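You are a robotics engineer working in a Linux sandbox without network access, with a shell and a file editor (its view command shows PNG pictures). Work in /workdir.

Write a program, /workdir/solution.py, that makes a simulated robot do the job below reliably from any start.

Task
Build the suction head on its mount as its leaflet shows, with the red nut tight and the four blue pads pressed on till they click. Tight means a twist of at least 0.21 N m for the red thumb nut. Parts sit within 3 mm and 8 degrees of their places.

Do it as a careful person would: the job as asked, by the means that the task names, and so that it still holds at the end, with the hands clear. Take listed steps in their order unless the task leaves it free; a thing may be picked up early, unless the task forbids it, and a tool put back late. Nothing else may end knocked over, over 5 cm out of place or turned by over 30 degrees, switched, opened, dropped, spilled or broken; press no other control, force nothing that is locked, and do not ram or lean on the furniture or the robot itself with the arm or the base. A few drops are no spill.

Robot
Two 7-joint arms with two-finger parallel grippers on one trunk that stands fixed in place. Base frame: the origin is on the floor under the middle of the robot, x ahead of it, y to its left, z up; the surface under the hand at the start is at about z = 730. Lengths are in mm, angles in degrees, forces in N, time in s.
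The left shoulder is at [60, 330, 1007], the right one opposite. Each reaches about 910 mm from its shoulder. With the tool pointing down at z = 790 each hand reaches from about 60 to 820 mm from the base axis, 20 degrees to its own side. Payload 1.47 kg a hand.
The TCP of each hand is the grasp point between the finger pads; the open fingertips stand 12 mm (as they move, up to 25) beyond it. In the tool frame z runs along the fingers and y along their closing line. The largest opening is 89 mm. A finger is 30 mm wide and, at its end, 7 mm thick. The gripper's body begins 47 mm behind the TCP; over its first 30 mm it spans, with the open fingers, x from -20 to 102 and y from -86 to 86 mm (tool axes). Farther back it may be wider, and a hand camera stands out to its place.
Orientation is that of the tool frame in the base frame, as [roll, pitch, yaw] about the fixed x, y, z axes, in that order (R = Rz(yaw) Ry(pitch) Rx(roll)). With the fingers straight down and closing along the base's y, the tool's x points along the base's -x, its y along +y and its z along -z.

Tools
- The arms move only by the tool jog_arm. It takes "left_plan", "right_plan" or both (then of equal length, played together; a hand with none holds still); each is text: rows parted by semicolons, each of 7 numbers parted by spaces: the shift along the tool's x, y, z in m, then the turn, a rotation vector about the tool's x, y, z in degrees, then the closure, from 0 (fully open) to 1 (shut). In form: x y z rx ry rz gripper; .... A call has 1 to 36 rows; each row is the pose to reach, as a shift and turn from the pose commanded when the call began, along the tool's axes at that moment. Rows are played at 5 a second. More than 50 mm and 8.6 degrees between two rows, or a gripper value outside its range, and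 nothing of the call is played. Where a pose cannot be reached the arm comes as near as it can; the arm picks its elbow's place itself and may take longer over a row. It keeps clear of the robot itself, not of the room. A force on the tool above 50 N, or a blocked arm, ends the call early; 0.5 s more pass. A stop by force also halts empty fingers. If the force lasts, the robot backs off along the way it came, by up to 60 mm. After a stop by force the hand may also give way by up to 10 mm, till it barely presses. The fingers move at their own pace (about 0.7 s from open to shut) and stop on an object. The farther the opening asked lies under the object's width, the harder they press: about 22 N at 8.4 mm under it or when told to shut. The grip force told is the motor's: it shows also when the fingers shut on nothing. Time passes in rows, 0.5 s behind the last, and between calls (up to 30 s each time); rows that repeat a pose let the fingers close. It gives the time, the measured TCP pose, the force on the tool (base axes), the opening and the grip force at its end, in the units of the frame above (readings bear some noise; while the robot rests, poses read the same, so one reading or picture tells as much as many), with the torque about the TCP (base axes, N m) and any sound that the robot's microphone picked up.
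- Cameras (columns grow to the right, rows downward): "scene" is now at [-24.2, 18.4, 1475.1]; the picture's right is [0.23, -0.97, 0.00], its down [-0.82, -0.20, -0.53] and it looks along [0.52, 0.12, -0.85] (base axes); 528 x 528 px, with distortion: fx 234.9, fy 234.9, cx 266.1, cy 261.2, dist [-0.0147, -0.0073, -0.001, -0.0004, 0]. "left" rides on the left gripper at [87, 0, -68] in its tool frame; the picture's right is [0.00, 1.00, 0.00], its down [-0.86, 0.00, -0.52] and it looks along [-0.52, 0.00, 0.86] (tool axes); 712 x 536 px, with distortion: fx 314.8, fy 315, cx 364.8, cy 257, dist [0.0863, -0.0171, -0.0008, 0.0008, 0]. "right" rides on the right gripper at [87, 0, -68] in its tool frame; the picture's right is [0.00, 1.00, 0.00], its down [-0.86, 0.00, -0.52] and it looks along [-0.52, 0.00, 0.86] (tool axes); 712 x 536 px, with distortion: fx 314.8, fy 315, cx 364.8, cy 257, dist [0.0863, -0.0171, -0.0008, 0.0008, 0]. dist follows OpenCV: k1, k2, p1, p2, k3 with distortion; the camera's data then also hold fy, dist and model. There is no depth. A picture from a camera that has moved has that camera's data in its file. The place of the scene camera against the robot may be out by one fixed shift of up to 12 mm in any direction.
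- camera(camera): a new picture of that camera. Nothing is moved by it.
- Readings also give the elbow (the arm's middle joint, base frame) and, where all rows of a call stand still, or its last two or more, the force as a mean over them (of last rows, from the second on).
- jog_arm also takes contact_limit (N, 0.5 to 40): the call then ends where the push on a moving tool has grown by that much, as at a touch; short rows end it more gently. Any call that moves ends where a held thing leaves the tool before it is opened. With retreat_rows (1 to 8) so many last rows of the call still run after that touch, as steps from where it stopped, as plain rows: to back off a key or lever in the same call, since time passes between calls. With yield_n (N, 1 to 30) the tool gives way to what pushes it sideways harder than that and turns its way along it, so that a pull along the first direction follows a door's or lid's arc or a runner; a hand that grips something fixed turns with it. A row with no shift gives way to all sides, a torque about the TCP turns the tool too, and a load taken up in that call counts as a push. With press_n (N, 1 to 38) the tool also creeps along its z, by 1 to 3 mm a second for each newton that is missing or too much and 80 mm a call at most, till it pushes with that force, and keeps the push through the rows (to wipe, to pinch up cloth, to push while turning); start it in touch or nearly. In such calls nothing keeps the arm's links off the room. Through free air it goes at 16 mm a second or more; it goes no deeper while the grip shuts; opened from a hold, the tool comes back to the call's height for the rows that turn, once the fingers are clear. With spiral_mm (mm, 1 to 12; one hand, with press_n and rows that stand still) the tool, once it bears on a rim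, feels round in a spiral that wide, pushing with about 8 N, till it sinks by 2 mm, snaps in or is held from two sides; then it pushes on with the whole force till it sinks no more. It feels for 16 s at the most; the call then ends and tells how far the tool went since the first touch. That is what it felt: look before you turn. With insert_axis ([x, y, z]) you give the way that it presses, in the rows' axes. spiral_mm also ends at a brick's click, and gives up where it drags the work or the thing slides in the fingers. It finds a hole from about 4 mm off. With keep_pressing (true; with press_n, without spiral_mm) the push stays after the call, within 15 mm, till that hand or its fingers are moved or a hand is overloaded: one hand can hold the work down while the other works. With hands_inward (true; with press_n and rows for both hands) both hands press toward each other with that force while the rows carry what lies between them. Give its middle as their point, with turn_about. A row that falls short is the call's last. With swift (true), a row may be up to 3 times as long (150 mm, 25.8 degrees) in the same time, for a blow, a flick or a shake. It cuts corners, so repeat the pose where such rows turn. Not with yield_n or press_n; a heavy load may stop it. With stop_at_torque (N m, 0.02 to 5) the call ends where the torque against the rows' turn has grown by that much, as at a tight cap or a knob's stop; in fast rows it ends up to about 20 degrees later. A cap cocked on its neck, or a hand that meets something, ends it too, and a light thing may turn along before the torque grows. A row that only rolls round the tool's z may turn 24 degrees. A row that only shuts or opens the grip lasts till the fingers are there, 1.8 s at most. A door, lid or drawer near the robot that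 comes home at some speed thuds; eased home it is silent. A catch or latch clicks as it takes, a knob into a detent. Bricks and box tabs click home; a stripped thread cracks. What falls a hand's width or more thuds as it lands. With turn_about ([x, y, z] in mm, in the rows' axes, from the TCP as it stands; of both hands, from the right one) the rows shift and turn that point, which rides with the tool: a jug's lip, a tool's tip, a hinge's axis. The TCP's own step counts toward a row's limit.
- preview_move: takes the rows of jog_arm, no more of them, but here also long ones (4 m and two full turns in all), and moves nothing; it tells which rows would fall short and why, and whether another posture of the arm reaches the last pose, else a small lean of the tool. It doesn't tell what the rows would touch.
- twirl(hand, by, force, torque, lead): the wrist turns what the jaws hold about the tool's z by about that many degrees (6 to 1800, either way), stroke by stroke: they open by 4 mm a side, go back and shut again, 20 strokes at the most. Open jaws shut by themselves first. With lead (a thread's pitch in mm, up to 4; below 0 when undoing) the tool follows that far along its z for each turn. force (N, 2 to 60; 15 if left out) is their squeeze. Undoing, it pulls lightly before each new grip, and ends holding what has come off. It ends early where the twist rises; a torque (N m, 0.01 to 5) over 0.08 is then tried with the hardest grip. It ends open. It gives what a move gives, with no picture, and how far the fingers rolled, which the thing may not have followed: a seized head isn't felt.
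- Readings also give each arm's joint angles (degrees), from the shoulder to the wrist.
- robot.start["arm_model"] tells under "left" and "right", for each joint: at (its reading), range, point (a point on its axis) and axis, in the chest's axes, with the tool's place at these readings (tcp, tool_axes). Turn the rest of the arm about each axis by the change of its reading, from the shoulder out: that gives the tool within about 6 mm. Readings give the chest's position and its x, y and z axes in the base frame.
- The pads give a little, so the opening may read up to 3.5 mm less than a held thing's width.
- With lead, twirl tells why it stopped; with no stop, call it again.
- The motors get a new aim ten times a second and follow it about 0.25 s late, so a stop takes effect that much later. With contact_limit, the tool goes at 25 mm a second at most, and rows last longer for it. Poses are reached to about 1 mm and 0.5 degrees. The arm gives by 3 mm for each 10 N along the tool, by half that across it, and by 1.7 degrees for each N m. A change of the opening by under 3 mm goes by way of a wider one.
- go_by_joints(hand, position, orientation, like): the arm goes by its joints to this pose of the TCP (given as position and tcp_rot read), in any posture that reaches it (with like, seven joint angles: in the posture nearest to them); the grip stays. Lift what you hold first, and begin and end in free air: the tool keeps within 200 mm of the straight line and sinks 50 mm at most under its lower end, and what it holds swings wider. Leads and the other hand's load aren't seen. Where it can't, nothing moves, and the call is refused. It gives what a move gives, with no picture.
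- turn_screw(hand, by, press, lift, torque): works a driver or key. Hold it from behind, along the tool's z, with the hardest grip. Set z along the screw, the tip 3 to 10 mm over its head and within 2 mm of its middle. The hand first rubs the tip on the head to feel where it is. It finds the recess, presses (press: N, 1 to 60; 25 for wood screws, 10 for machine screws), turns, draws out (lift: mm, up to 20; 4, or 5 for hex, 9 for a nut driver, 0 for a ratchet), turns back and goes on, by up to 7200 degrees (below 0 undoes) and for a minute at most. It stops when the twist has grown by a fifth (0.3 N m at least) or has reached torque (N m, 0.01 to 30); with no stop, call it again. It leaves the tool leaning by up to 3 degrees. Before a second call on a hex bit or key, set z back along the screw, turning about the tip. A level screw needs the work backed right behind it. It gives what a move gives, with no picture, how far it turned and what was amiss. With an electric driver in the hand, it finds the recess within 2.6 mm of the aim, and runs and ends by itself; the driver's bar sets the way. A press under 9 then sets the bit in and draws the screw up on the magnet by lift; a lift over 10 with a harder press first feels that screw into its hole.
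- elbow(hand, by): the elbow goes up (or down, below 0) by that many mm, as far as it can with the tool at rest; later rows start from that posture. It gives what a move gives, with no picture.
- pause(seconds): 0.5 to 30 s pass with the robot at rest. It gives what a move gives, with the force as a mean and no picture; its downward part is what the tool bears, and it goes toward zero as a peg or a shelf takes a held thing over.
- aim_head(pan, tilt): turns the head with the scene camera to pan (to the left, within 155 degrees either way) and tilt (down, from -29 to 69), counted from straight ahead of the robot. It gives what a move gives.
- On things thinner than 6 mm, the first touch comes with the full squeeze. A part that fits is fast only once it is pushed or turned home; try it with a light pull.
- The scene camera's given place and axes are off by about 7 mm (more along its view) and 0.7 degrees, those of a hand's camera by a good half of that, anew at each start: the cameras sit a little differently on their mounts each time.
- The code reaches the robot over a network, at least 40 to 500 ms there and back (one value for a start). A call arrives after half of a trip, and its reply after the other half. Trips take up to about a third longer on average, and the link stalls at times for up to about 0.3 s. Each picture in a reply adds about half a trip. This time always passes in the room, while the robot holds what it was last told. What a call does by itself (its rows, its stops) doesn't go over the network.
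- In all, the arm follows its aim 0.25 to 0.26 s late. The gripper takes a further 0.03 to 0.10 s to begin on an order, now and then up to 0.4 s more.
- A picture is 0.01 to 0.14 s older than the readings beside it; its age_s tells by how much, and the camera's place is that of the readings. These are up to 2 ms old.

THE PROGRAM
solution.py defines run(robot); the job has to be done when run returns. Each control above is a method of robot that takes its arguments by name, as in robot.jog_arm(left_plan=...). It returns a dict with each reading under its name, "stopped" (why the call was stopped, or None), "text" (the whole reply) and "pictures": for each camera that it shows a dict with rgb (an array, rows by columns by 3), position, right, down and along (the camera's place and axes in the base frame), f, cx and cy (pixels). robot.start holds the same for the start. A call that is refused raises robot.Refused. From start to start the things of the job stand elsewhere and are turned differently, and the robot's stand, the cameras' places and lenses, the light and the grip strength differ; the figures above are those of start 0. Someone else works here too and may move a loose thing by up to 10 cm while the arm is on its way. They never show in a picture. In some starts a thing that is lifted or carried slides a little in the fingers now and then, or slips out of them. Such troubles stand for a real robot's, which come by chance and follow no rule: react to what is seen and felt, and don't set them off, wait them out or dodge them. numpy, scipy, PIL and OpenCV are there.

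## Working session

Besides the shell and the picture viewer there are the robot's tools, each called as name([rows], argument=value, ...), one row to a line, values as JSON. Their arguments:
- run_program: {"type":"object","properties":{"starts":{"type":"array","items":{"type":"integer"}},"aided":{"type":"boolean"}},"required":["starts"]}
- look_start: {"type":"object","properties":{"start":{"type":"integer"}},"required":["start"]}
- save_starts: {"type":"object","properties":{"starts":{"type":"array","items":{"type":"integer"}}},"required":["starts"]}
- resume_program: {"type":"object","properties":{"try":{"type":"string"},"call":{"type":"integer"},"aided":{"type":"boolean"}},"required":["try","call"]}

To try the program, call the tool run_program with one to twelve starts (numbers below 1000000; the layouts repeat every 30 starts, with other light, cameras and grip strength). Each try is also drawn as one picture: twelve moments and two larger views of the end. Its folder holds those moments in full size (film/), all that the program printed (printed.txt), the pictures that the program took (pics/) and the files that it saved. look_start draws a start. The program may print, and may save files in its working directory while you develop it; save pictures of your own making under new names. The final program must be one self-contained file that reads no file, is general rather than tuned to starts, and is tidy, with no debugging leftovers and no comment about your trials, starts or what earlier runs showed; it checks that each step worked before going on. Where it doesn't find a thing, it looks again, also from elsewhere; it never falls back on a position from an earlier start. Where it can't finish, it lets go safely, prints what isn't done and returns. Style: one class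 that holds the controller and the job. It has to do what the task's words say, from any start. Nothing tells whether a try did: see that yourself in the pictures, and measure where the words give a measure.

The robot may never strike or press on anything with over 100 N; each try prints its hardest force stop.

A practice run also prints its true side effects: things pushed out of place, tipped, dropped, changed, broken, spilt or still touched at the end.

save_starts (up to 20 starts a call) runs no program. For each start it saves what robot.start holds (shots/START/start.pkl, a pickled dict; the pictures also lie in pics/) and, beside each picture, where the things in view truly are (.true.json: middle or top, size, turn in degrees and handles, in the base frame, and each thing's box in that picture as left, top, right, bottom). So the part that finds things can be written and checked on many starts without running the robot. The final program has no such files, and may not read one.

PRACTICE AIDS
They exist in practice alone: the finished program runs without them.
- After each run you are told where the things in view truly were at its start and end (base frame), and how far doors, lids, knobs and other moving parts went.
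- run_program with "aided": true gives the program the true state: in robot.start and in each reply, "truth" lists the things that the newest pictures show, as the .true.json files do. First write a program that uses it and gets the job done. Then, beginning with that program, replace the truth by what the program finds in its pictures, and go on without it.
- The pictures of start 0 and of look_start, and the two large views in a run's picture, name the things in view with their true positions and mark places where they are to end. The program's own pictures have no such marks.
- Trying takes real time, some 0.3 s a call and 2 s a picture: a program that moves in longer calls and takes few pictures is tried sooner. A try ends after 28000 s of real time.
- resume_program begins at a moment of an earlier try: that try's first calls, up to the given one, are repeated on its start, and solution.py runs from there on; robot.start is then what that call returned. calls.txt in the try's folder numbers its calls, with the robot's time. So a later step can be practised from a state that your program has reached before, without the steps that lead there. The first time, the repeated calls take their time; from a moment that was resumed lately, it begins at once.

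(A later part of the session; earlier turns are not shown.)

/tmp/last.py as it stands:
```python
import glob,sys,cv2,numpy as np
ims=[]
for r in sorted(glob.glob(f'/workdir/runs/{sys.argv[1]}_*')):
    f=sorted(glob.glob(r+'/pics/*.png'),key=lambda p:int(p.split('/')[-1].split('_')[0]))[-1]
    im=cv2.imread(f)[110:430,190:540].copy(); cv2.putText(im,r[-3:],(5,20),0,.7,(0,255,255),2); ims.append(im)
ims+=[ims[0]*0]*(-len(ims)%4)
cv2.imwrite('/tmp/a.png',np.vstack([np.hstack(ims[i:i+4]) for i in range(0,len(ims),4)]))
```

```bash
cd /workdir; cmp solution.py /tmp/solution_047_clean.py && echo same; python3 /tmp/last.py 047; for d in runs/047_*; do echo $d $(tail -8 $d/calls.txt | awk '{print $4}' | tr '\n' ' ') twirls $(grep -c twirl $d/calls.txt); done; ls runs/047_start374/film
```

```text
same
runs/047_start371 jog_arm jog_arm camera jog_arm jog_arm camera jog_arm jog_arm twirls 3
runs/047_start372 jog_arm jog_arm jog_arm camera jog_arm camera jog_arm jog_arm twirls 3
runs/047_start373 jog_arm jog_arm jog_arm jog_arm jog_arm camera jog_arm jog_arm twirls 3
runs/047_start374 jog_arm jog_arm jog_arm camera jog_arm camera jog_arm jog_arm twirls 3
runs/047_start375 jog_arm jog_arm jog_arm camera jog_arm camera jog_arm jog_arm twirls 3
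runs/047_start376 jog_arm jog_arm jog_arm camera jog_arm camera jog_arm jog_arm twirls 3
runs/047_start377 jog_arm jog_arm camera jog_arm jog_arm camera jog_arm jog_arm twirls 3
runs/047_start378 jog_arm jog_arm jog_arm jog_arm jog_arm camera jog_arm jog_arm twirls 3
runs/047_start379 jog_arm jog_arm jog_arm camera jog_arm camera jog_arm jog_arm twirls 3
runs/047_start380 jog_arm jog_arm jog_arm camera jog_arm camera jog_arm jog_arm twirls 3
runs/047_start381 jog_arm jog_arm jog_arm camera jog_arm camera jog_arm jog_arm twirls 3
runs/047_start382 jog_arm jog_arm camera jog_arm jog_arm camera jog_arm jog_arm twirls 3
00_0s.png
01_67s.png
02_94s.png
03_116s.png
04_147s.png
05_177s.png
06_221s.png
07_259s.png
08_330s.png
09_437s.png
10_593s.png
11_692s.png
```

View /tmp/a.png

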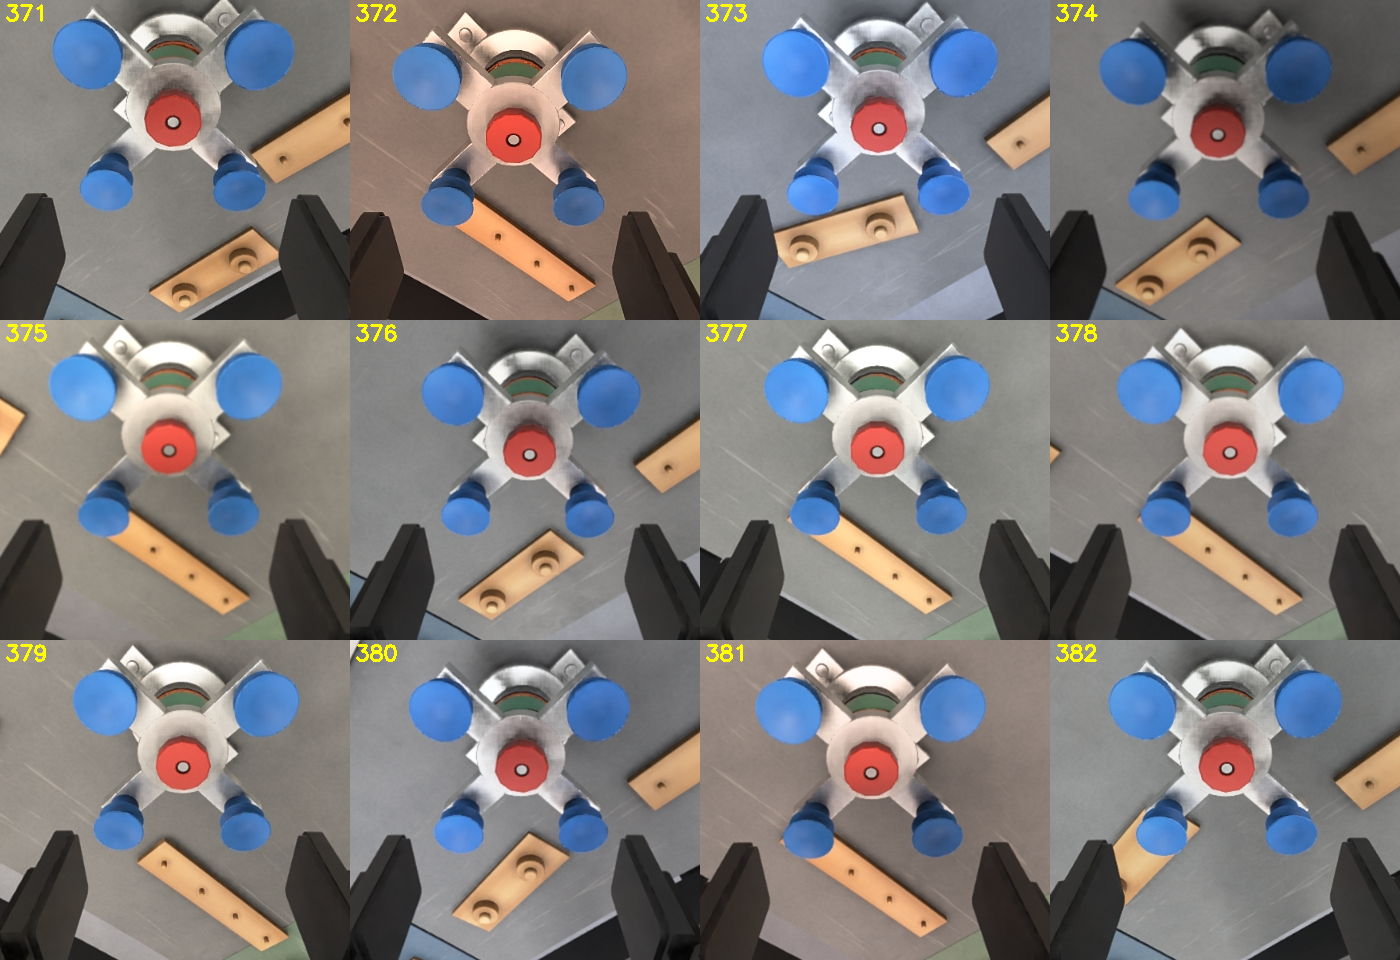

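View /workdir/runs/047_start374/film.png

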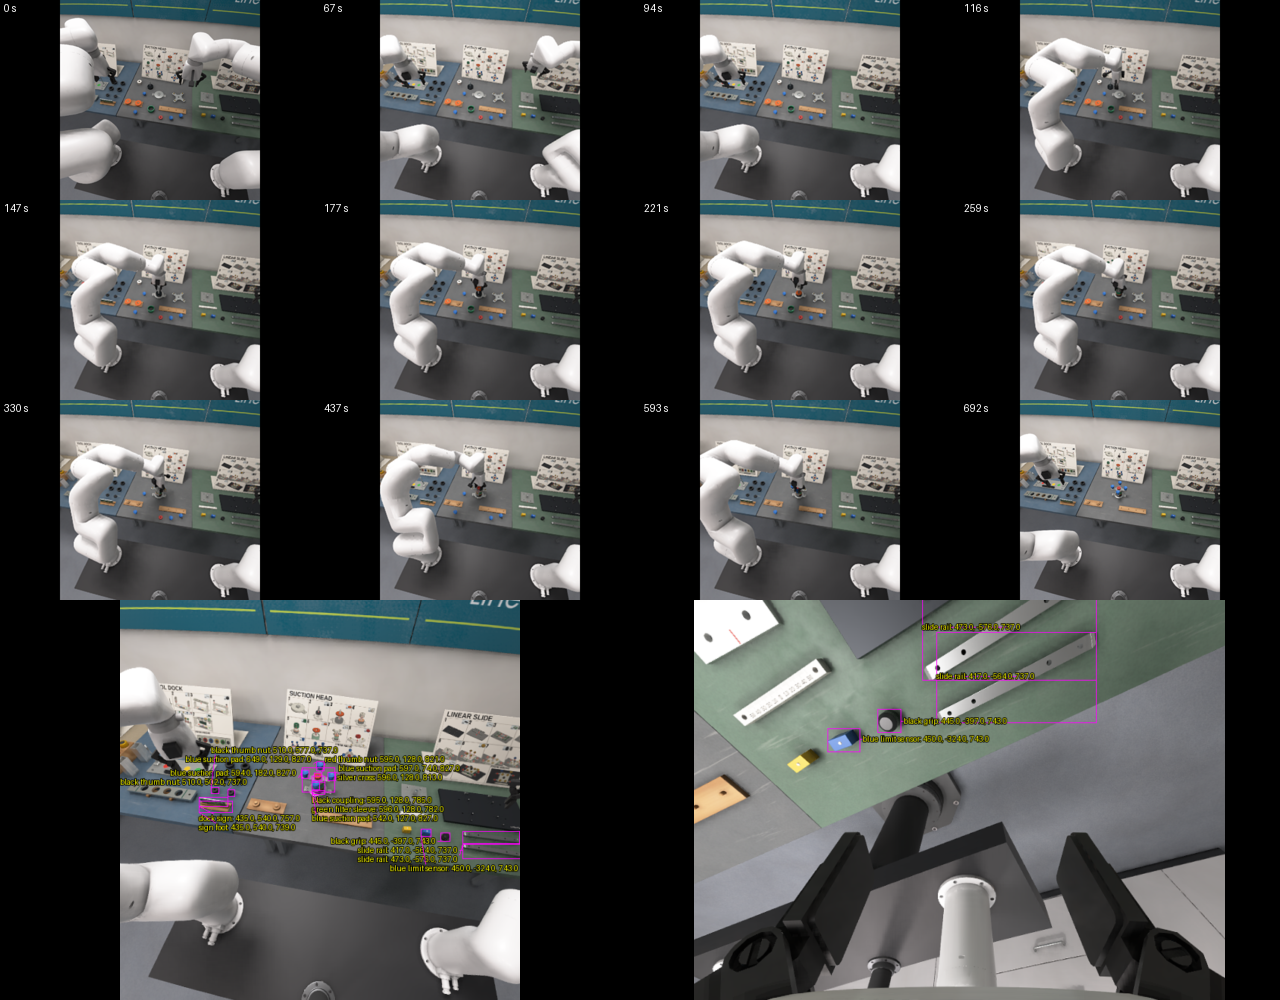

